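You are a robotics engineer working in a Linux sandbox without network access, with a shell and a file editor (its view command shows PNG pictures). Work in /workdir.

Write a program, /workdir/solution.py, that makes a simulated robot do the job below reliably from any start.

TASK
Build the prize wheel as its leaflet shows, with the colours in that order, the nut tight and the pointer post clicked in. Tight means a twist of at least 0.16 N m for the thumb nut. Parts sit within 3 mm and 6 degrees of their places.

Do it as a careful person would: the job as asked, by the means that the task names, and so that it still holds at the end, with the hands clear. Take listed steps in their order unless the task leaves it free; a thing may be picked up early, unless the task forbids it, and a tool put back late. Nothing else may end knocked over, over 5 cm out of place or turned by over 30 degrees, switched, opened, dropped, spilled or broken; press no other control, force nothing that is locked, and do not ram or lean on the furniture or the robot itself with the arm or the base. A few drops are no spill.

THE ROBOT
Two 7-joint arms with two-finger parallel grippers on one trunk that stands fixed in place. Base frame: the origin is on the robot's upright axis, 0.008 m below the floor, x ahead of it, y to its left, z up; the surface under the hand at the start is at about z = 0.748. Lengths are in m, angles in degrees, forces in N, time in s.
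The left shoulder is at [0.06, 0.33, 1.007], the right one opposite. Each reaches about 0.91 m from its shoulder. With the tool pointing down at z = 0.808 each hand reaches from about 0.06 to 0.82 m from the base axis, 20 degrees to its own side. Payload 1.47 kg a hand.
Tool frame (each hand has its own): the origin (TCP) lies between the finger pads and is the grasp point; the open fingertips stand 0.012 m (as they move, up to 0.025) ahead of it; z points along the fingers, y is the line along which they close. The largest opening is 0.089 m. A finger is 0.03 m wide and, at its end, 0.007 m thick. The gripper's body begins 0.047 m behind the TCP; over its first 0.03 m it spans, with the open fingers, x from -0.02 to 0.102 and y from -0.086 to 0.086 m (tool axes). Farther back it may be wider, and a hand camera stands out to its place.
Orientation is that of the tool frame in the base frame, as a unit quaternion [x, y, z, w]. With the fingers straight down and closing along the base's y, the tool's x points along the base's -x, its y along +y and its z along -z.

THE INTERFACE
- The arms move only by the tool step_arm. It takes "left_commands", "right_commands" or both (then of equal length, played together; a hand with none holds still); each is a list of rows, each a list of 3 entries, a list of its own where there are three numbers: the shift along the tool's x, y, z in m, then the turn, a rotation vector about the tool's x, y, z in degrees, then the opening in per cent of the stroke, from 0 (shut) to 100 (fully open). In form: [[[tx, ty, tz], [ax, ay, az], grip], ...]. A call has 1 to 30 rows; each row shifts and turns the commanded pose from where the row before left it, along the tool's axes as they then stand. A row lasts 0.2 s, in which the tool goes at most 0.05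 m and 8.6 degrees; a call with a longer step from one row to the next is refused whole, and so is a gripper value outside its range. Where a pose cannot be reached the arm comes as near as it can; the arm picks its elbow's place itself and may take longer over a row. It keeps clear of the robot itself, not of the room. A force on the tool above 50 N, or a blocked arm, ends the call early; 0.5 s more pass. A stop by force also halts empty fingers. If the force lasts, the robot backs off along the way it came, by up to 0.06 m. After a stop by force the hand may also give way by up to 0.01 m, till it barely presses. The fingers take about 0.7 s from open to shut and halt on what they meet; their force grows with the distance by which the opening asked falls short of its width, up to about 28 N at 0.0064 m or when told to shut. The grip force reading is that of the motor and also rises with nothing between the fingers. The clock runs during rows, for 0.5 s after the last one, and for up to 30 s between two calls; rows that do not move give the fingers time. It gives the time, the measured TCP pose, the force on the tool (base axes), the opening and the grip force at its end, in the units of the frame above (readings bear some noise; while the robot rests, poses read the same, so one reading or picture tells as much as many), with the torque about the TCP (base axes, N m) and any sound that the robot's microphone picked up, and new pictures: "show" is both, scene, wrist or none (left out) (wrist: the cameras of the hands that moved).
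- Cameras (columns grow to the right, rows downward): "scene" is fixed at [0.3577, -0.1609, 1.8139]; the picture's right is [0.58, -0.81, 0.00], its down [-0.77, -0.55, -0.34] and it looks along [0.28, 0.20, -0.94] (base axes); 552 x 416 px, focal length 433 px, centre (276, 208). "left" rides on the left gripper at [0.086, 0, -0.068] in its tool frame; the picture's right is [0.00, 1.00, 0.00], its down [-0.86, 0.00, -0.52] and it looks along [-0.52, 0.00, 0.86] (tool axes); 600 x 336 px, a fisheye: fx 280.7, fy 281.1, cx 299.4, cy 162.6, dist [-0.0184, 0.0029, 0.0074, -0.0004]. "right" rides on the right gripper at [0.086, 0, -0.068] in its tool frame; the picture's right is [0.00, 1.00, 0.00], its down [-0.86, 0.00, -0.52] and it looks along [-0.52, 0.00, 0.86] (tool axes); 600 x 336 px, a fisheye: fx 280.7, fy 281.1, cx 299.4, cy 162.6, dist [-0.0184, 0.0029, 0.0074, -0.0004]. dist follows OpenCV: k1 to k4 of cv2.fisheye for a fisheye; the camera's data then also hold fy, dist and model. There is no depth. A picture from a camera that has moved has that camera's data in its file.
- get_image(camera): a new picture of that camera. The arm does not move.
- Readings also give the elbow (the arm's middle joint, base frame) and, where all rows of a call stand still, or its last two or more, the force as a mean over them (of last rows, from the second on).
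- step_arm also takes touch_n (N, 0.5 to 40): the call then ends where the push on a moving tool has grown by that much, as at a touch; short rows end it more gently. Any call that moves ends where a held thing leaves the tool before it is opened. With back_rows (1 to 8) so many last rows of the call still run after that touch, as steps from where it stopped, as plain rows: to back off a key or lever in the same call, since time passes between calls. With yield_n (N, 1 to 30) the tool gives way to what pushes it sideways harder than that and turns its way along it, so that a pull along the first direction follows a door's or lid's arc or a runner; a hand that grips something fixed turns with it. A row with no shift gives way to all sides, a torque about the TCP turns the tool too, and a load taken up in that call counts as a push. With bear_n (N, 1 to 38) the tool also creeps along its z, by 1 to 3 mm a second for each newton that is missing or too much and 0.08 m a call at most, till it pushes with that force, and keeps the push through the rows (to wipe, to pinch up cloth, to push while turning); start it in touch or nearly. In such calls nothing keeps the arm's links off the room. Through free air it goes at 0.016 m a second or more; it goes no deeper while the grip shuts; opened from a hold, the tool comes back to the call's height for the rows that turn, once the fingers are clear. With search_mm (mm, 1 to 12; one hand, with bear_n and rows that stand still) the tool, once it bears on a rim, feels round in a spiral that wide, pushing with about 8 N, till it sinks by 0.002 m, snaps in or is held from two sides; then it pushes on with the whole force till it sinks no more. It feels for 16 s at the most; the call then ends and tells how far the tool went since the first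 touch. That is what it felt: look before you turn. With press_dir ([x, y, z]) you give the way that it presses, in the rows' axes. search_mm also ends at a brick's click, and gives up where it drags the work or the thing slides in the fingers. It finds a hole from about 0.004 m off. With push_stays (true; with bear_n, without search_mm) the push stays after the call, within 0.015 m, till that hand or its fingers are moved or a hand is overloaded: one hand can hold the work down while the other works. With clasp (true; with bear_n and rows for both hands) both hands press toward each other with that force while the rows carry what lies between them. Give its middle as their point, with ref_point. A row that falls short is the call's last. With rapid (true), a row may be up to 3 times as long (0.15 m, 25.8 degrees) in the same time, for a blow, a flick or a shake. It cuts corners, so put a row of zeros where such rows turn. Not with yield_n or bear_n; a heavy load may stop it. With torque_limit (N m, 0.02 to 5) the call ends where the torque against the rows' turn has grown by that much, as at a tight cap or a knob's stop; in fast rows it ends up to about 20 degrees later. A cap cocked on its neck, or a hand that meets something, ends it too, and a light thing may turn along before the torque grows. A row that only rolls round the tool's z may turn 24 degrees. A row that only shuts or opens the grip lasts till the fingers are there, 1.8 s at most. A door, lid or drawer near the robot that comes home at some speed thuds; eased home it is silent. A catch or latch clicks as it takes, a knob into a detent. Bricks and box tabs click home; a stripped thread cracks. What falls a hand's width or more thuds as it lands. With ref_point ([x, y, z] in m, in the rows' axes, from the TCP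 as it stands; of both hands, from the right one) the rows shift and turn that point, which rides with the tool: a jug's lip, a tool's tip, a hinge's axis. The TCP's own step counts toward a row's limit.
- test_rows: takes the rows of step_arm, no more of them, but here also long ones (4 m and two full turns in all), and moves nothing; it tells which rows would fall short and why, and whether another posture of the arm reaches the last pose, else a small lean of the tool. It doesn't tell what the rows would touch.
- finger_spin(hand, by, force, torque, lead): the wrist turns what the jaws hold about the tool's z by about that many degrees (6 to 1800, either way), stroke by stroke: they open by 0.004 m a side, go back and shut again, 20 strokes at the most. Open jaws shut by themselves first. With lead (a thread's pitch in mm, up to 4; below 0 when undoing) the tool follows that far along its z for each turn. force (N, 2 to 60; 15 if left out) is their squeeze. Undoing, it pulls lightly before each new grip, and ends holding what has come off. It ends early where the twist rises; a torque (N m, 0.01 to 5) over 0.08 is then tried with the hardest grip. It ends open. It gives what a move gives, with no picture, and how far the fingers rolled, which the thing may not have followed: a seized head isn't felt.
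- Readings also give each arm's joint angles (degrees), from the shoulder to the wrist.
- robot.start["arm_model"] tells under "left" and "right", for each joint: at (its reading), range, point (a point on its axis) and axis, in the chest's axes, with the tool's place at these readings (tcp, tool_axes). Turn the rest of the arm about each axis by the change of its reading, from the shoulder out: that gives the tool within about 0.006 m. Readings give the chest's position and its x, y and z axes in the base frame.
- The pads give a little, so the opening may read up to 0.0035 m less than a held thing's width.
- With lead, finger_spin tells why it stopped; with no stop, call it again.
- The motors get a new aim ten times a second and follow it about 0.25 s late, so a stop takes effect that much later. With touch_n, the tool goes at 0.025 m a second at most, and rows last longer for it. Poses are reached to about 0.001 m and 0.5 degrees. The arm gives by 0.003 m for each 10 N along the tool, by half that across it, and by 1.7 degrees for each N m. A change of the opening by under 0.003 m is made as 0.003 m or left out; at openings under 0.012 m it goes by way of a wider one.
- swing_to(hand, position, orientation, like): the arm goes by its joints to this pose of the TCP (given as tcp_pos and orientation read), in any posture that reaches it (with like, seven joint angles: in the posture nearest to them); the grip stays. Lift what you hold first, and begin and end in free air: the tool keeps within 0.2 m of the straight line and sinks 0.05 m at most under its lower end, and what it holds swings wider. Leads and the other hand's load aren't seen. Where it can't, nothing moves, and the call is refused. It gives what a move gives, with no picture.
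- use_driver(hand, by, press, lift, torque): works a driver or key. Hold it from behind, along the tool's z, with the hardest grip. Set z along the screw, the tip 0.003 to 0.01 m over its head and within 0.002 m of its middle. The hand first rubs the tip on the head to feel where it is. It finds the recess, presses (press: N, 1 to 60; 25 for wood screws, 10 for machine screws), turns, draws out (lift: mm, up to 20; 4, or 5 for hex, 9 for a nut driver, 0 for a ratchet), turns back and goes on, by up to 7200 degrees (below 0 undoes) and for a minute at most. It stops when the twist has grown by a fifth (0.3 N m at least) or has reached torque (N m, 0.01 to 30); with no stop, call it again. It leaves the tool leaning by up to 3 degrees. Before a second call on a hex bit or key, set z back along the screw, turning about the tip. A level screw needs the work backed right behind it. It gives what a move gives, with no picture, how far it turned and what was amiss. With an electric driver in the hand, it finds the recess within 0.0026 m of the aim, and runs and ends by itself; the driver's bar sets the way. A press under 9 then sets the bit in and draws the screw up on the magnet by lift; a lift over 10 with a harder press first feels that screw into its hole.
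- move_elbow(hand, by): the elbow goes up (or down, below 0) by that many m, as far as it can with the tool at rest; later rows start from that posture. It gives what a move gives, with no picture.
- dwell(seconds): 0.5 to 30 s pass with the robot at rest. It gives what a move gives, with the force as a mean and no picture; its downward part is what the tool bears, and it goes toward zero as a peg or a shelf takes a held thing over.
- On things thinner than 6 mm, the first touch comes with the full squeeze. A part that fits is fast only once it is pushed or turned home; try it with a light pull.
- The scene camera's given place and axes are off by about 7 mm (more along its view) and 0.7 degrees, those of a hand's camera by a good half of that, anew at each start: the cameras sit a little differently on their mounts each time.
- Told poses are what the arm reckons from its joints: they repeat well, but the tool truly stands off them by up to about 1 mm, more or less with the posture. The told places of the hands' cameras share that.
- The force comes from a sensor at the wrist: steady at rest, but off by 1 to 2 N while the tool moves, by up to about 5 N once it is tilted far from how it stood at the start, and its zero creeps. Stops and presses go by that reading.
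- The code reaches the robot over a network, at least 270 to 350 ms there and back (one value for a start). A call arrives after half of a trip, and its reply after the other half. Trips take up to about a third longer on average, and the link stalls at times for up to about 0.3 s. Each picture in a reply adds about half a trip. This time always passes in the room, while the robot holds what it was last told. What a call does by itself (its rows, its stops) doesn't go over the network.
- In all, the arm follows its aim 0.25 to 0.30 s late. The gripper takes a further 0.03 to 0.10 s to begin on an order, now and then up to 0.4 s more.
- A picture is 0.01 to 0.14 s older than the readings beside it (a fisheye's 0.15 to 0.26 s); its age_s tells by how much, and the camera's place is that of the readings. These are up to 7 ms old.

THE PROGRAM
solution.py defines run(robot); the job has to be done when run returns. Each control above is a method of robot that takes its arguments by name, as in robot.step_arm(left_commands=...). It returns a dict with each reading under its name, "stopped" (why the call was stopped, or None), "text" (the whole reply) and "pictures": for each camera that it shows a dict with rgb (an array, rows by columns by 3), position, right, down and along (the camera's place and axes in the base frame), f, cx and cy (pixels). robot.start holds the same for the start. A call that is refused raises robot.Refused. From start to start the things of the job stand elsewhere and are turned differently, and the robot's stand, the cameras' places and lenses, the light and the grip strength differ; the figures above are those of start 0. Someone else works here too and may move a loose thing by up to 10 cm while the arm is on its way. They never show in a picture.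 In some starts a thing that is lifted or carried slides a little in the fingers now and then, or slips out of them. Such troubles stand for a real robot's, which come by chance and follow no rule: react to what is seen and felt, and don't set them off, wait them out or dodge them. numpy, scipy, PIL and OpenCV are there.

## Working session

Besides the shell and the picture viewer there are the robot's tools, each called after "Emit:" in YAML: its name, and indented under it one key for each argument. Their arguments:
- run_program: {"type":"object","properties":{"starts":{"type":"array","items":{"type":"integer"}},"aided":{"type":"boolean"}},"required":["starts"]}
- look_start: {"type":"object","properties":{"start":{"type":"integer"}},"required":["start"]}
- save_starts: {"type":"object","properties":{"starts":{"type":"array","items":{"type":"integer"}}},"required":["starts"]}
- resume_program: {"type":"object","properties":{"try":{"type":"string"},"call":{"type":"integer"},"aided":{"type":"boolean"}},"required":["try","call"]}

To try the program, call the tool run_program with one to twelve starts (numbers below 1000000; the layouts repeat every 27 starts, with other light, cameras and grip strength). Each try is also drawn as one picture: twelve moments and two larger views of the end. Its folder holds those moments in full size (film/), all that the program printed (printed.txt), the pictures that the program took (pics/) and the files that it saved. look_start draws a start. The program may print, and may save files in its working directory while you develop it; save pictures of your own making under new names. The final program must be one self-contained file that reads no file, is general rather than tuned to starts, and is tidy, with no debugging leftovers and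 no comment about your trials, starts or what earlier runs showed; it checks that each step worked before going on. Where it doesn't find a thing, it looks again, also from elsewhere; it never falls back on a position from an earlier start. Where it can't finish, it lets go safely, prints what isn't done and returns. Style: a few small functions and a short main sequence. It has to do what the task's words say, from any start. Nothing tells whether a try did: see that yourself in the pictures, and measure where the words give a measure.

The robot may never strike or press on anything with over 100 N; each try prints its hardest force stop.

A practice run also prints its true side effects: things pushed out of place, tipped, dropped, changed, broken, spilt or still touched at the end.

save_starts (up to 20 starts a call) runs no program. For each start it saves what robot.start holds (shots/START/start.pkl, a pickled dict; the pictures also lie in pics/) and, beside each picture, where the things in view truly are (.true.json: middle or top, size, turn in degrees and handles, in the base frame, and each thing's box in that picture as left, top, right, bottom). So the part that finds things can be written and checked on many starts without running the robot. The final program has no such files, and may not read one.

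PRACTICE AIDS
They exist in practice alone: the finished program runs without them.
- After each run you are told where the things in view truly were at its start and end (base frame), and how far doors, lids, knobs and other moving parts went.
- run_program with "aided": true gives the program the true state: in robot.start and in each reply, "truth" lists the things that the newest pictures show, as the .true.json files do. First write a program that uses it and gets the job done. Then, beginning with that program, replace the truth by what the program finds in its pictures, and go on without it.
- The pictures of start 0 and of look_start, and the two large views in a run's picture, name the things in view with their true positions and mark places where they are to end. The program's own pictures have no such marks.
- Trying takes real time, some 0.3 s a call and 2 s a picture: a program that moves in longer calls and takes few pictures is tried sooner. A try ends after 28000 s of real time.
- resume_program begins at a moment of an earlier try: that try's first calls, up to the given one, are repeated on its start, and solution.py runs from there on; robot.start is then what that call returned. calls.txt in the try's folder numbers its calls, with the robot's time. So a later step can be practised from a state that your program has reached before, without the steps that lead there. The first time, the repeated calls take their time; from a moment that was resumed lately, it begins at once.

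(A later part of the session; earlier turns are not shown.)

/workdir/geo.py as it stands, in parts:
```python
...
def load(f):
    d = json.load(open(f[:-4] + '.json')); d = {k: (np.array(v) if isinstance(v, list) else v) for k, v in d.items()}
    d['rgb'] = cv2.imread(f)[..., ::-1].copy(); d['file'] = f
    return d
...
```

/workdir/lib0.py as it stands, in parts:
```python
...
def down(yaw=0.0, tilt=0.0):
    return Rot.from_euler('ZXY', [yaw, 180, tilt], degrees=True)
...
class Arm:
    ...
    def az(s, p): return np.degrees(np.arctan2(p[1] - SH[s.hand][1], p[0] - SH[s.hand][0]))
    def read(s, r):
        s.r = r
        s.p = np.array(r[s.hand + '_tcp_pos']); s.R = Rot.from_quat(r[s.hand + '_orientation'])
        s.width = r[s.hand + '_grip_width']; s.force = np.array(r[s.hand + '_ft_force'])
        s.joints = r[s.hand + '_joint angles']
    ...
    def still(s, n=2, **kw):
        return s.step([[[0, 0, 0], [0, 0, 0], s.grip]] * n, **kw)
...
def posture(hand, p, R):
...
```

```bash
cd /workdir && mkdir -p src
python3 - <<'E'
import pickle,numpy as np
for s in range(27):
    d=pickle.load(open(f'/workdir/shots/{s}/start.pkl','rb'))
    print(s,np.round(d['left_joint angles']).astype(int),d['left_orientation'],np.round(d['right_joint angles']).astype(int),d['chest position'])
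E
cat lib0.py > solution.py; cat >> solution.py <<'E'

def leaned(A, p, roll, extra_tilt=0):
    for t in range(0, 50, 5):
        R = down(A.az(p), t) * Rot.from_euler('z', -roll, degrees=True)
        if posture(A.hand, p, R)[3] > 45: break
    return down(A.az(p), min(t + extra_tilt, 45)) * Rot.from_euler('z', -roll, degrees=True)
def run(robot):
    L, R = Arm(robot, 'left'), Arm(robot, 'right')
    log = []; truth = {}; out = []
    def sw(A, p, Rt):
        t = max(L.r['time_s'], R.r['time_s'])
        A.read(robot.swing_to(hand=A.hand, position=[float(v) for v in p], orientation=Rt.as_quat().tolist(), like=posture(A.hand, p, Rt)))
        return round(A.r['time_s'] - t, 1)
    def shot(A, tag, p, Rt):
        dt = sw(A, p, Rt); e0 = (A.p - p) * 1000
        r = A.still(2, show='wrist'); out.append((tag, dt, e0.round(1), ((A.p - p) * 1000).round(1)))
        for t in r['truth']: truth[t['name']] = t
        log.append(dict(tag=tag, hand=A.hand, p=A.p, q=A.R.as_quat(), width=A.width, pic=r['pictures'][A.hand], truth=r['truth']))
    for A, y in ((R, -1), (L, 1)):
        out.append(('first', sw(A, [0.48, y * 0.4, 1.08], down(A.az([0.48, y * .4]) + 90 * y * np.sign(A.joints[6]))), sw(A, [0.42, y * 0.45, 1.05], down(y * 18))))
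    for A, y in ((R, -1), (L, 1)):
        for x, t in ((0.46, 10), (0.58, 22), (0.68, 35)):
            shot(A, 'survey', [x, y * 0.24, 1.08], down(0, t))
        f = truth['spindle foot']; a = np.radians(f['yaw'] + 90); zt = f['foot_top_z'][0]
        c = np.array([f['centre'][0] - .0305 * np.cos(a), f['centre'][1] - .0305 * np.sin(a), zt + .13])
        p = c - [0.03, 0, 0]
        shot(A, 'cal', p + [0, 0, .1], leaned(A, p + [0, 0, .1], 0, 15))
        for roll, et in ((-130, 0), (-65, 0), (0, 0), (0, 25), (65, 0), (130, 0)):
            shot(A, 'cal', p, leaned(A, p, roll, et))
        if A is R:
            q = np.array(truth['pointer post']['centre'])
            p = [q[0] - 0.03, q[1] + .02, zt + .17]; shot(A, 'leaflet', p, down(A.az(p), 20) * Rot.from_euler('z', -150, degrees=True))
            p = [q[0] - 0.02, q[1], zt + .13]; shot(A, 'post', p, leaned(A, p, 0, 5))
        sw(A, [0.42, y * 0.45, 1.05], down(y * 18))
    pickle.dump(log, open('log.pkl', 'wb')); open('out.txt', 'w').write('\n'.join(map(str, out)))
E
```

```text
0 [  72  -26  -42  120  -17   80 -143] [-0.001, 1.0, -0.002, 0.0] [  62  -28  -24  118  -11   87 -138] [0.0, -0.0, 1.007]
1 [  49  -13  -22  123   -5   69 -151] [0.0, 1.0, 0.001, 0.0] [  89  -40  -51  122  -30   87 -132] [0.0002, -0.0, 1.0071]
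2 [-38 -15  -6 114  -2  81 136] [0.0, 1.0, 0.001, 0.001] [  66  -14  -36  116   -8   76 -147] [-0.0, 0.0001, 1.007]
3 [  30  -25  -12  127   -5   77 -159] [0.0, 1.0, 0.0, -0.001] [  38  -12    0  113    0   79 -141] [0.0001, 0.0001, 1.007]
4 [  31   -5  -13  118   -1   67 -162] [0.001, 1.0, 0.0, 0.0] [  65  -30  -38  126  -18   78 -145] [0.0001, 0.0, 1.0072]
5 [  87  -42  -47  117  -29   94 -134] [0.001, 1.0, 0.0, 0.0] [  12    6   16   98   -2   76 -151] [-0.0001, 0.0, 1.007]
6 [  72  -25  -41  118  -16   82 -144] [0.0, 1.0, 0.0, 0.0] [  49   -9  -20  117   -3   72 -150] [-0.0001, -0.0, 1.0071]
7 [  62  -36  -35  125  -20   86 -146] [-0.001, 1.0, 0.0, 0.0] [  54  -20  -16  119   -5   80 -140] [0.0001, -0.0001, 1.007]
8 [  76  -15  -48  113  -11   77 -149] [0.0, 1.0, 0.0, 0.0] [  66  -17  -36  115  -10   79 -147] [-0.0, 0.0001, 1.0072]
9 [-65 -33  49 119  25  84 156] [0.0, 1.0, 0.0, 0.001] [  45  -14   -7  117   -2   77 -141] [-0.0, 0.0001, 1.007]
10 [-29   8 -14 100   2  72 136] [0.002, 1.0, 0.001, 0.0] [ 120  -47  -86   96  -47   89 -142] [-0.0001, 0.0001, 1.0071]
11 [-40 -15  -6 112  -2  83 134] [0.0, 1.0, 0.0, 0.0] [  66  -19  -38  125  -12   70 -146] [-0.0001, -0.0001, 1.0071]
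12 [  90  -47  -70  104  -44   95 -155] [0.0, 1.0, 0.0, 0.0] [  33    7    6   97   -1   76 -141] [-0.0001, -0.0001, 1.007]
13 [  73  -32  -50  129  -25   74 -145] [-0.002, 1.0, -0.001, -0.001] [  66  -17  -37  121  -11   74 -146] [-0.0, -0.0001, 1.0069]
14 [  44  -24  -10  120   -4   84 -144] [0.0, 1.0, 0.001, 0.0] [  65  -30  -38  128  -18   77 -145] [-0.0, 0.0, 1.0071]
15 [  71  -29  -41  120  -19   83 -143] [0.0, 1.0, 0.001, -0.001] [  66  -20  -37  120  -12   77 -146] [-0.0001, 0.0001, 1.0071]
16 [-35 -19  23 119   8  79 165] [0.0, 1.0, 0.0, 0.0] [   8   15   29   92   -8   75 -142] [-0.0003, 0.0001, 1.007]
17 [  93  -37  -67  122  -34   77 -140] [0.0, 1.0, 0.0, 0.0] [  53  -10  -25  120   -4   68 -149] [0.0, 0.0, 1.0071]
18 [  74  -25  -55  123  -21   73 -153] [0.0, 1.0, 0.0, 0.001] [  26   -3    4  116    0   67 -149] [-0.0, -0.0002, 1.007]
19 [  51  -15  -24  121   -7   73 -150] [0.0, 1.0, 0.0, -0.001] [ 112  -40  -82  110  -40   80 -139] [0.0002, -0.0, 1.0071]
20 [  71  -32  -46  123  -23   81 -147] [-0.001, 1.0, 0.0, 0.001] [  48  -16  -10  118   -3   78 -141] [-0.0, 0.0001, 1.007]
21 [  70  -32  -40  122  -20   83 -143] [0.001, 1.0, 0.0, 0.001] [  66  -24  -37  121  -14   78 -146] [-0.0, 0.0002, 1.0071]
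22 [  47  -31  -25  125  -13   84 -153] [0.001, 1.0, 0.0, -0.001] [  45   -8  -16  117   -2   71 -150] [0.0, -0.0001, 1.0069]
23 [  70  -33  -40  123  -21   84 -143] [0.0, 1.0, 0.0, 0.0] [  36   -6   -8  122   -1   65 -151] [0.0, -0.0001, 1.0072]
24 [  72  -26  -43  125  -18   76 -143] [0.0, 1.0, 0.0, 0.0] [  91  -38  -51  116  -29   90 -133] [0.0001, -0.0001, 1.0071]
25 [  73  -23  -44  124  -16   73 -144] [0.001, 1.0, 0.0, 0.001] [  90  -40  -50  119  -30   90 -133] [-0.0, 0.0001, 1.0071]
26 [  47  -12  -31  122   -7   68 -161] [0.0, 1.0, 0.0, 0.0] [  90  -33  -53  119  -26   84 -134] [0.0, -0.0001, 1.007]
```

Emit:
run_program:
  starts: [2,4,7,10,12,14,15,18,22,25]
  aided: true

```text
start 2: the program ran to its end; ended at 96 s after 50 calls; force stops 0; side effects: none; picture: runs/011_start2/film.png
truly, at the start (base frame, m): spindle foot middle [0.662, -0.101, 0.782], turned -92.0 degrees; thrust bearing middle [0.771, 0.002, 0.752], turned 87.0 degrees; ribbed disc middle [0.515, -0.326, 0.761], turned 104.0 degrees; red prize wedge middle [0.674, 0.18, 0.76], turned -77.0 degrees; yellow prize wedge middle [0.459, -0.083, 0.76], turned -73.0 degrees; blue prize wedge middle [0.519, 0.082, 0.76], turned -105.0 degrees; green prize wedge middle [0.694, 0.342, 0.76], turned 166.0 degrees; red prize wedge middle [0.64, 0.078, 0.76], turned -97.0 degrees; yellow prize wedge middle [0.399, 0.209, 0.76], turned -145.0 degrees; blue prize wedge middle [0.891, 0.237, 0.76], turned -18.0 degrees; green prize wedge middle [0.563, 0.184, 0.76], turned -9.0 degrees; hub cover middle [0.786, 0.067, 0.756], turned 89.0 degrees; red pointer middle [0.748, -0.393, 0.755], turned 74.0 degrees; thumb nut middle [0.607, 0.296, 0.755], turned 160.0 degrees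; pointer post middle [0.762, -0.215, 0.786], turned -92.0 degrees; yellow plug middle [0.453, 0.564, 0.754], turned 178.0 degrees
truly, at the end (base frame, m): spindle foot middle [0.662, -0.101, 0.782], turned -92.0 degrees; thrust bearing middle [0.771, 0.002, 0.752], turned 87.0 degrees; ribbed disc middle [0.515, -0.326, 0.761], turned 104.0 degrees; red prize wedge middle [0.674, 0.18, 0.76], turned -77.0 degrees; yellow prize wedge middle [0.459, -0.083, 0.76], turned -73.0 degrees; blue prize wedge middle [0.519, 0.082, 0.76], turned -105.0 degrees; green prize wedge middle [0.694, 0.342, 0.76], turned 166.0 degrees; red prize wedge middle [0.64, 0.078, 0.76], turned -97.0 degrees; yellow prize wedge middle [0.399, 0.209, 0.76], turned -145.0 degrees; blue prize wedge middle [0.891, 0.237, 0.76], turned -18.0 degrees; green prize wedge middle [0.563, 0.184, 0.76], turned -9.0 degrees; hub cover middle [0.786, 0.067, 0.756], turned 89.0 degrees; red pointer middle [0.748, -0.393, 0.755], turned 74.0 degrees; thumb nut middle [0.607, 0.296, 0.755], turned 160.0 degrees; pointer post middle [0.762, -0.215, 0.786], turned -92.0 degrees; blue plug middle [0.406, 0.497, 0.753], turned 178.0 degrees

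start 4: the program ran to its end; ended at 102 s after 50 calls; force stops 0; side effects: none; picture: runs/011_start4/film.png
truly, at the start (base frame, m): spindle foot middle [0.674, -0.187, 0.772], turned -95.0 degrees; thrust bearing middle [0.759, -0.055, 0.742], turned 99.0 degrees; ribbed disc middle [0.482, -0.409, 0.75], turned -96.0 degrees; red prize wedge middle [0.696, 0.033, 0.749], turned 93.0 degrees; yellow prize wedge middle [0.505, 0.079, 0.749], turned -94.0 degrees; blue prize wedge middle [0.588, -0.03, 0.749], turned -95.0 degrees; green prize wedge middle [0.718, 0.228, 0.749], turned 148.0 degrees; red prize wedge middle [0.467, -0.177, 0.749], turned -101.0 degrees; yellow prize wedge middle [0.515, 0.237, 0.749], turned 71.0 degrees; blue prize wedge middle [0.715, 0.12, 0.749], turned -95.0 degrees; green prize wedge middle [0.594, 0.05, 0.749], turned 85.0 degrees; hub cover middle [0.878, 0.132, 0.746], turned 17.0 degrees; red pointer middle [0.697, -0.366, 0.745], turned 5.0 degrees; thumb nut middle [0.675, -0.052, 0.745], turned -74.0 degrees; pointer post middle [0.769, -0.306, 0.775], turned -95.0 degrees; red plug middle [0.53, 0.418, 0.743], turned 175.0 degrees
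truly, at the end (base frame, m): spindle foot middle [0.674, -0.187, 0.772], turned -95.0 degrees; thrust bearing middle [0.759, -0.055, 0.742], turned 99.0 degrees; ribbed disc middle [0.482, -0.409, 0.75], turned -96.0 degrees; red prize wedge middle [0.696, 0.033, 0.749], turned 93.0 degrees; yellow prize wedge middle [0.505, 0.079, 0.749], turned -94.0 degrees; blue prize wedge middle [0.588, -0.03, 0.749], turned -95.0 degrees; green prize wedge middle [0.718, 0.228, 0.749], turned 148.0 degrees; red prize wedge middle [0.467, -0.177, 0.749], turned -101.0 degrees; yellow prize wedge middle [0.515, 0.237, 0.749], turned 71.0 degrees; blue prize wedge middle [0.715, 0.12, 0.749], turned -95.0 degrees; green prize wedge middle [0.594, 0.05, 0.749], turned 85.0 degrees; hub cover middle [0.878, 0.132, 0.746], turned 17.0 degrees; red pointer middle [0.697, -0.366, 0.745], turned 5.0 degrees; thumb nut middle [0.675, -0.052, 0.745], turned -74.0 degrees; pointer post middle [0.769, -0.306, 0.775], turned -95.0 degrees; blue plug middle [0.442, 0.42, 0.743], turned 175.0 degrees

start 7: the program ran to its end; ended at 98 s after 50 calls; force stops 0; side effects: none; picture: runs/011_start7/film.png
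truly, at the start (base frame, m): spindle foot middle [0.506, -0.007, 0.769], turned 93.0 degrees; thrust bearing middle [0.761, 0.139, 0.739], turned 72.0 degrees; ribbed disc middle [0.478, -0.268, 0.747], turned 26.0 degrees; red prize wedge middle [0.656, 0.23, 0.746], turned 94.0 degrees; yellow prize wedge middle [0.513, 0.318, 0.746], turned -63.0 degrees; blue prize wedge middle [0.562, 0.14, 0.746], turned -91.0 degrees; green prize wedge middle [0.75, 0.377, 0.746], turned 80.0 degrees; red prize wedge middle [0.67, 0.137, 0.746], turned -83.0 degrees; yellow prize wedge middle [0.534, 0.434, 0.746], turned -159.0 degrees; blue prize wedge middle [0.652, 0.31, 0.746], turned -86.0 degrees; green prize wedge middle [0.543, 0.223, 0.746], turned 94.0 degrees; hub cover middle [0.643, 0.399, 0.743], turned 70.0 degrees; red pointer middle [0.92, -0.217, 0.742], turned 140.0 degrees; thumb nut middle [0.677, 0.04, 0.742], turned 122.0 degrees; pointer post middle [0.768, -0.103, 0.772], turned -86.0 degrees
truly, at the end (base frame, m): spindle foot middle [0.506, -0.007, 0.769], turned 93.0 degrees; thrust bearing middle [0.761, 0.139, 0.739], turned 72.0 degrees; ribbed disc middle [0.478, -0.268, 0.747], turned 26.0 degrees; red prize wedge middle [0.656, 0.23, 0.746], turned 94.0 degrees; yellow prize wedge middle [0.513, 0.318, 0.746], turned -63.0 degrees; blue prize wedge middle [0.562, 0.14, 0.746], turned -91.0 degrees; green prize wedge middle [0.75, 0.377, 0.746], turned 80.0 degrees; red prize wedge middle [0.67, 0.137, 0.746], turned -83.0 degrees; yellow prize wedge middle [0.534, 0.434, 0.746], turned -159.0 degrees; blue prize wedge middle [0.652, 0.31, 0.746], turned -86.0 degrees; green prize wedge middle [0.543, 0.223, 0.746], turned 94.0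 degrees; hub cover middle [0.643, 0.399, 0.743], turned 70.0 degrees; red pointer middle [0.92, -0.217, 0.742], turned 140.0 degrees; thumb nut middle [0.677, 0.04, 0.742], turned 122.0 degrees; pointer post middle [0.768, -0.103, 0.772], turned -86.0 degrees; red plug middle [0.426, 0.577, 0.74], turned -176.0 degrees

start 10: the program ran to its end; ended at 101 s after 50 calls; force stops 0; side effects: none; picture: runs/011_start10/film.png
truly, at the start (base frame, m): spindle foot middle [0.649, -0.09, 0.784], turned -94.0 degrees; thrust bearing middle [0.767, 0.01, 0.754], turned 93.0 degrees; ribbed disc middle [0.548, -0.329, 0.763], turned -91.0 degrees; red prize wedge middle [0.717, 0.189, 0.762], turned -171.0 degrees; yellow prize wedge middle [0.397, 0.133, 0.762], turned 163.0 degrees; blue prize wedge middle [0.581, 0.123, 0.762], turned -103.0 degrees; green prize wedge middle [0.76, 0.364, 0.762], turned -140.0 degrees; red prize wedge middle [0.877, 0.257, 0.762], turned 68.0 degrees; yellow prize wedge middle [0.61, 0.269, 0.762], turned -10.0 degrees; blue prize wedge middle [0.454, -0.082, 0.762], turned 150.0 degrees; green prize wedge middle [0.449, 0.248, 0.762], turned -70.0 degrees; hub cover middle [0.76, 0.09, 0.758], turned 79.0 degrees; red pointer middle [0.743, -0.325, 0.757], turned 14.0 degrees; thumb nut middle [0.676, 0.027, 0.757], turned 65.0 degrees; pointer post middle [0.745, -0.208, 0.788], turned -94.0 degrees; blue lead middle [0.428, 0.729, 0.753]
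truly, at the end (base frame, m): spindle foot middle [0.649, -0.09, 0.784], turned -94.0 degrees; thrust bearing middle [0.767, 0.01, 0.754], turned 93.0 degrees; ribbed disc middle [0.548, -0.329, 0.763], turned -91.0 degrees; red prize wedge middle [0.717, 0.189, 0.762], turned -171.0 degrees; yellow prize wedge middle [0.397, 0.133, 0.762], turned 163.0 degrees; blue prize wedge middle [0.581, 0.123, 0.762], turned -103.0 degrees; green prize wedge middle [0.76, 0.364, 0.762], turned -140.0 degrees; red prize wedge middle [0.877, 0.257, 0.762], turned 68.0 degrees; yellow prize wedge middle [0.61, 0.269, 0.762], turned -10.0 degrees; blue prize wedge middle [0.454, -0.082, 0.762], turned 150.0 degrees; green prize wedge middle [0.449, 0.248, 0.762], turned -70.0 degrees; hub cover middle [0.76, 0.09, 0.758], turned 79.0 degrees; red pointer middle [0.743, -0.325, 0.757], turned 14.0 degrees; thumb nut middle [0.676, 0.027, 0.757], turned 65.0 degrees; pointer post middle [0.745, -0.208, 0.788], turned -94.0 degrees; blue plug middle [0.413, 0.516, 0.755], turned 176.0 degrees

start 12: the program ran to its end; ended at 102 s after 50 calls; force stops 0; side effects: none; picture: runs/011_start12/film.png
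truly, at the start (base frame, m): spindle foot middle [0.649, 0.085, 0.775], turned -87.0 degrees; thrust bearing middle [0.753, 0.227, 0.745], turned 2.0 degrees; ribbed disc middle [0.518, -0.143, 0.754], turned 13.0 degrees; red prize wedge middle [0.643, 0.368, 0.753], turned 63.0 degrees; yellow prize wedge middle [0.499, 0.346, 0.753], turned -66.0 degrees; blue prize wedge middle [0.506, 0.226, 0.753], turned 83.0 degrees; green prize wedge middle [0.636, 0.49, 0.753], turned 101.0 degrees; red prize wedge middle [0.638, 0.231, 0.753], turned -100.0 degrees; yellow prize wedge middle [0.531, 0.47, 0.753], turned 93.0 degrees; blue prize wedge middle [0.34, 0.458, 0.753], turned -142.0 degrees; green prize wedge middle [0.467, 0.123, 0.753], turned 96.0 degrees; hub cover middle [0.905, 0.406, 0.749], turned 48.0 degrees; red pointer middle [0.88, -0.207, 0.748], turned -13.0 degrees; thumb nut middle [0.754, 0.37, 0.748], turned 125.0 degrees; pointer post middle [0.759, -0.02, 0.779], turned -87.0 degrees; red plug middle [0.428, 0.666, 0.747], turned -177.0 degrees
truly, at the end (base frame, m): spindle foot middle [0.649, 0.085, 0.775], turned -87.0 degrees; thrust bearing middle [0.753, 0.227, 0.745], turned 2.0 degrees; ribbed disc middle [0.518, -0.143, 0.754], turned 13.0 degrees; red prize wedge middle [0.643, 0.368, 0.753], turned 63.0 degrees; yellow prize wedge middle [0.499, 0.346, 0.753], turned -66.0 degrees; blue prize wedge middle [0.506, 0.226, 0.753], turned 83.0 degrees; green prize wedge middle [0.636, 0.49, 0.753], turned 101.0 degrees; red prize wedge middle [0.638, 0.231, 0.753], turned -100.0 degrees; yellow prize wedge middle [0.531, 0.47, 0.753], turned 93.0 degrees; blue prize wedge middle [0.34, 0.458, 0.753], turned -142.0 degrees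; green prize wedge middle [0.467, 0.123, 0.753], turned 96.0 degrees; hub cover middle [0.905, 0.406, 0.749], turned 48.0 degrees; red pointer middle [0.88, -0.207, 0.748], turned -13.0 degrees; pointer post middle [0.759, -0.02, 0.779], turned -87.0 degrees; lane divider middle [0.649, -0.456, 0.772], turned -87.0 degrees; lane divider middle [0.647, -0.413, 0.772], turned -87.0 degrees

start 14: the program ran to its end; ended at 100 s after 50 calls; force stops 0; side effects: none; picture: runs/011_start14/film.png
truly, at the start (base frame, m): spindle foot middle [0.676, -0.152, 0.77], turned -96.0 degrees; thrust bearing middle [0.794, -0.037, 0.74], turned -131.0 degrees; ribbed disc middle [0.562, -0.378, 0.749], turned -125.0 degrees; red prize wedge middle [0.368, 0.06, 0.748], turned -27.0 degrees; yellow prize wedge middle [0.495, 0.113, 0.748], turned -81.0 degrees; blue prize wedge middle [0.468, -0.111, 0.748], turned -110.0 degrees; green prize wedge middle [0.755, 0.288, 0.748], turned 151.0 degrees; red prize wedge middle [0.705, 0.031, 0.748], turned -87.0 degrees; yellow prize wedge middle [0.554, 0.216, 0.748], turned -96.0 degrees; blue prize wedge middle [0.69, 0.177, 0.748], turned -84.0 degrees; green prize wedge middle [0.597, 0.066, 0.748], turned 89.0 degrees; hub cover middle [0.855, 0.177, 0.744], turned -162.0 degrees; red pointer middle [0.757, -0.418, 0.743], turned -19.0 degrees; thumb nut middle [0.806, 0.105, 0.743], turned -32.0 degrees; pointer post middle [0.767, -0.273, 0.774], turned -96.0 degrees
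truly, at the end (base frame, m): spindle foot middle [0.676, -0.152, 0.77], turned -96.0 degrees; thrust bearing middle [0.794, -0.037, 0.74], turned -131.0 degrees; ribbed disc middle [0.562, -0.378, 0.749], turned -125.0 degrees; red prize wedge middle [0.368, 0.06, 0.748], turned -27.0 degrees; yellow prize wedge middle [0.495, 0.113, 0.748], turned -81.0 degrees; blue prize wedge middle [0.468, -0.111, 0.748], turned -110.0 degrees; green prize wedge middle [0.755, 0.288, 0.748], turned 151.0 degrees; red prize wedge middle [0.705, 0.031, 0.748], turned -87.0 degrees; yellow prize wedge middle [0.554, 0.216, 0.748], turned -96.0 degrees; blue prize wedge middle [0.69, 0.177, 0.748], turned -84.0 degrees; green prize wedge middle [0.597, 0.066, 0.748], turned 89.0 degrees; hub cover middle [0.855, 0.177, 0.744], turned -162.0 degrees; red pointer middle [0.757, -0.418, 0.743], turned -19.0 degrees; thumb nut middle [0.806, 0.105, 0.743], turned -32.0 degrees; pointer post middle [0.767, -0.273, 0.774], turned -96.0 degrees; blue plug middle [0.462, 0.462, 0.741], turned 174.0 degrees

start 15: the program ran to its end; ended at 95 s after 50 calls; force stops 0; side effects: none; picture: runs/011_start15/film.png
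truly, at the start (base frame, m): spindle foot middle [0.615, -0.085, 0.765], turned -91.0 degrees; thrust bearing middle [0.734, 0.164, 0.735], turned 124.0 degrees; ribbed disc middle [0.522, -0.313, 0.744], turned 105.0 degrees; red prize wedge middle [0.309, 0.153, 0.743], turned -101.0 degrees; yellow prize wedge middle [0.53, 0.244, 0.743], turned -103.0 degrees; blue prize wedge middle [0.482, 0.058, 0.743], turned -84.0 degrees; green prize wedge middle [0.631, 0.356, 0.743], turned 165.0 degrees; red prize wedge middle [0.602, 0.054, 0.743], turned -90.0 degrees; yellow prize wedge middle [0.485, 0.375, 0.743], turned 27.0 degrees; blue prize wedge middle [0.641, 0.189, 0.743], turned -104.0 degrees; green prize wedge middle [0.517, 0.146, 0.743], turned 89.0 degrees; hub cover middle [0.361, 0.053, 0.739], turned -17.0 degrees; red pointer middle [0.706, -0.342, 0.738], turned 167.0 degrees; thumb nut middle [0.86, 0.269, 0.738], turned 25.0 degrees; pointer post middle [0.718, -0.196, 0.769], turned -91.0 degrees; red plug middle [0.427, 0.508, 0.737], turned 179.0 degrees
truly, at the end (base frame, m): spindle foot middle [0.615, -0.085, 0.765], turned -91.0 degrees; thrust bearing middle [0.734, 0.164, 0.735], turned 124.0 degrees; ribbed disc middle [0.522, -0.313, 0.744], turned 105.0 degrees; red prize wedge middle [0.309, 0.153, 0.743], turned -101.0 degrees; yellow prize wedge middle [0.53, 0.244, 0.743], turned -103.0 degrees; blue prize wedge middle [0.482, 0.058, 0.743], turned -84.0 degrees; green prize wedge middle [0.631, 0.356, 0.743], turned 165.0 degrees; red prize wedge middle [0.602, 0.054, 0.743], turned -90.0 degrees; yellow prize wedge middle [0.485, 0.375, 0.743], turned 27.0 degrees; blue prize wedge middle [0.641, 0.189, 0.743],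 turned -104.0 degrees; green prize wedge middle [0.517, 0.146, 0.743], turned 89.0 degrees; hub cover middle [0.361, 0.053, 0.739], turned -17.0 degrees; red pointer middle [0.706, -0.342, 0.738], turned 167.0 degrees; thumb nut middle [0.86, 0.269, 0.738], turned 25.0 degrees; pointer post middle [0.718, -0.196, 0.769], turned -91.0 degrees; red plug middle [0.427, 0.508, 0.737], turned 179.0 degrees

start 18: the program ran to its end; ended at 96 s after 50 calls; force stops 0; side effects: none; picture: runs/011_start18/film.png
truly, at the start (base frame, m): spindle foot middle [0.671, -0.016, 0.777], turned -84.0 degrees; thrust bearing middle [0.744, 0.282, 0.747], turned 9.0 degrees; ribbed disc middle [0.601, -0.261, 0.756], turned 75.0 degrees; red prize wedge middle [0.659, 0.214, 0.755], turned 96.0 degrees; yellow prize wedge middle [0.544, 0.285, 0.755], turned -86.0 degrees; blue prize wedge middle [0.453, 0.061, 0.755], turned 75.0 degrees; green prize wedge middle [0.717, 0.411, 0.755], turned -159.0 degrees; red prize wedge middle [0.666, 0.127, 0.755], turned -80.0 degrees; yellow prize wedge middle [0.597, 0.432, 0.755], turned 64.0 degrees; blue prize wedge middle [0.65, 0.294, 0.755], turned -84.0 degrees; green prize wedge middle [0.407, 0.287, 0.755], turned -26.0 degrees; hub cover middle [0.755, 0.18, 0.751], turned 115.0 degrees; red pointer middle [0.873, -0.321, 0.75], turned -19.0 degrees; thumb nut middle [0.493, 0.158, 0.75], turned 147.0 degrees; pointer post middle [0.787, -0.113, 0.781], turned -84.0 degrees; red plug middle [0.412, 0.55, 0.749], turned -174.0 degrees
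truly, at the end (base frame, m): spindle foot middle [0.671, -0.016, 0.777], turned -84.0 degrees; thrust bearing middle [0.744, 0.282, 0.747], turned 9.0 degrees; ribbed disc middle [0.601, -0.261, 0.756], turned 75.0 degrees; red prize wedge middle [0.659, 0.214, 0.755], turned 96.0 degrees; yellow prize wedge middle [0.544, 0.285, 0.755], turned -86.0 degrees; blue prize wedge middle [0.453, 0.061, 0.755], turned 75.0 degrees; green prize wedge middle [0.717, 0.411, 0.755], turned -159.0 degrees; red prize wedge middle [0.666, 0.127, 0.755], turned -80.0 degrees; yellow prize wedge middle [0.597, 0.432, 0.755], turned 64.0 degrees; blue prize wedge middle [0.65, 0.294, 0.755], turned -84.0 degrees; green prize wedge middle [0.407, 0.287, 0.755], turned -26.0 degrees; hub cover middle [0.755, 0.18, 0.751], turned 115.0 degrees; red pointer middle [0.873, -0.321, 0.75], turned -19.0 degrees; thumb nut middle [0.493, 0.158, 0.75], turned 147.0 degrees; pointer post middle [0.787, -0.113, 0.781], turned -84.0 degrees; red plug middle [0.412, 0.55, 0.749], turned -174.0 degrees

start 22: the program ran to its end; ended at 100 s after 50 calls; force stops 0; side effects: none; picture: runs/011_start22/film.png
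truly, at the start (base frame, m): spindle foot middle [0.681, -0.033, 0.772], turned -84.0 degrees; thrust bearing middle [0.711, -0.159, 0.742], turned 17.0 degrees; ribbed disc middle [0.548, -0.276, 0.751], turned 98.0 degrees; red prize wedge middle [0.675, 0.218, 0.75], turned 22.0 degrees; yellow prize wedge middle [0.516, 0.264, 0.75], turned -88.0 degrees; blue prize wedge middle [0.551, 0.131, 0.75], turned 114.0 degrees; green prize wedge middle [0.624, 0.363, 0.75], turned 76.0 degrees; red prize wedge middle [0.661, 0.11, 0.75], turned -81.0 degrees; yellow prize wedge middle [0.396, 0.345, 0.75], turned 115.0 degrees; blue prize wedge middle [0.751, 0.363, 0.75], turned -168.0 degrees; green prize wedge middle [0.456, -0.056, 0.75], turned 11.0 degrees; hub cover middle [0.77, 0.12, 0.746], turned 113.0 degrees; red pointer middle [0.923, -0.344, 0.745], turned 175.0 degrees; thumb nut middle [0.755, 0.285, 0.745], turned 102.0 degrees; pointer post middle [0.796, -0.132, 0.776], turned -84.0 degrees; blue plug middle [0.342, 0.522, 0.743], turned -174.0 degrees
truly, at the end (base frame, m): spindle foot middle [0.681, -0.033, 0.772], turned -84.0 degrees; thrust bearing middle [0.711, -0.159, 0.742], turned 17.0 degrees; ribbed disc middle [0.548, -0.276, 0.751], turned 98.0 degrees; red prize wedge middle [0.675, 0.218, 0.75], turned 22.0 degrees; yellow prize wedge middle [0.516, 0.264, 0.75], turned -88.0 degrees; blue prize wedge middle [0.551, 0.131, 0.75], turned 114.0 degrees; green prize wedge middle [0.624, 0.363, 0.75], turned 76.0 degrees; red prize wedge middle [0.661, 0.11, 0.75], turned -81.0 degrees; yellow prize wedge middle [0.396, 0.345, 0.75], turned 115.0 degrees; blue prize wedge middle [0.751, 0.363, 0.75], turned -168.0 degrees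; green prize wedge middle [0.456, -0.056, 0.75], turned 11.0 degrees; hub cover middle [0.77, 0.12, 0.746], turned 113.0 degrees; red pointer middle [0.923, -0.344, 0.745], turned 175.0 degrees; thumb nut middle [0.755, 0.285, 0.745], turned 102.0 degrees; pointer post middle [0.796, -0.132, 0.776], turned -84.0 degrees; red plug middle [0.429, 0.535, 0.744], turned -174.0 degrees

start 25: the program ran to its end; ended at 105 s after 50 calls; force stops 0; side effects: none; picture: runs/011_start25/film.png
truly, at the start (base frame, m): spindle foot middle [0.63, -0.162, 0.776], turned -91.0 degrees; thrust bearing middle [0.749, 0.161, 0.746], turned -10.0 degrees; ribbed disc middle [0.488, -0.377, 0.754], turned -12.0 degrees; red prize wedge middle [0.65, 0.068, 0.753], turned 89.0 degrees; yellow prize wedge middle [0.541, 0.145, 0.753], turned -88.0 degrees; blue prize wedge middle [0.398, -0.156, 0.753], turned -23.0 degrees; green prize wedge middle [0.709, 0.294, 0.753], turned -118.0 degrees; red prize wedge middle [0.667, -0.023, 0.753], turned -102.0 degrees; yellow prize wedge middle [0.417, 0.23, 0.753], turned -131.0 degrees; blue prize wedge middle [0.657, 0.185, 0.753], turned -102.0 degrees; green prize wedge middle [0.391, 0.015, 0.753], turned 139.0 degrees; hub cover middle [0.739, 0.07, 0.75], turned 84.0 degrees; red pointer middle [0.651, -0.356, 0.749], turned 13.0 degrees; thumb nut middle [0.869, 0.132, 0.749], turned -13.0 degrees; pointer post middle [0.732, -0.274, 0.779], turned -91.0 degrees; red plug middle [0.45, 0.434, 0.747], turned 179.0 degrees
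truly, at the end (base frame, m): spindle foot middle [0.63, -0.162, 0.776], turned -91.0 degrees; thrust bearing middle [0.749, 0.161, 0.746], turned -10.0 degrees; ribbed disc middle [0.488, -0.377, 0.754], turned -12.0 degrees; red prize wedge middle [0.65, 0.068, 0.753], turned 89.0 degrees; yellow prize wedge middle [0.541, 0.145, 0.753], turned -88.0 degrees; blue prize wedge middle [0.398, -0.156, 0.753], turned -23.0 degrees; green prize wedge middle [0.709, 0.294, 0.753], turned -118.0 degrees; red prize wedge middle [0.667, -0.023, 0.753], turned -102.0 degrees; yellow prize wedge middle [0.417, 0.23, 0.753], turned -131.0 degrees; blue prize wedge middle [0.657, 0.185, 0.753], turned -102.0 degrees; green prize wedge middle [0.391, 0.015, 0.753], turned 139.0 degrees; hub cover middle [0.739, 0.07, 0.75], turned 84.0 degrees; red pointer middle [0.651, -0.356, 0.749], turned 13.0 degrees; thumb nut middle [0.869, 0.132, 0.749], turned -13.0 degrees; pointer post middle [0.732, -0.274, 0.779], turned -91.0 degrees; red plug middle [0.45, 0.434, 0.747], turned 179.0 degrees
```

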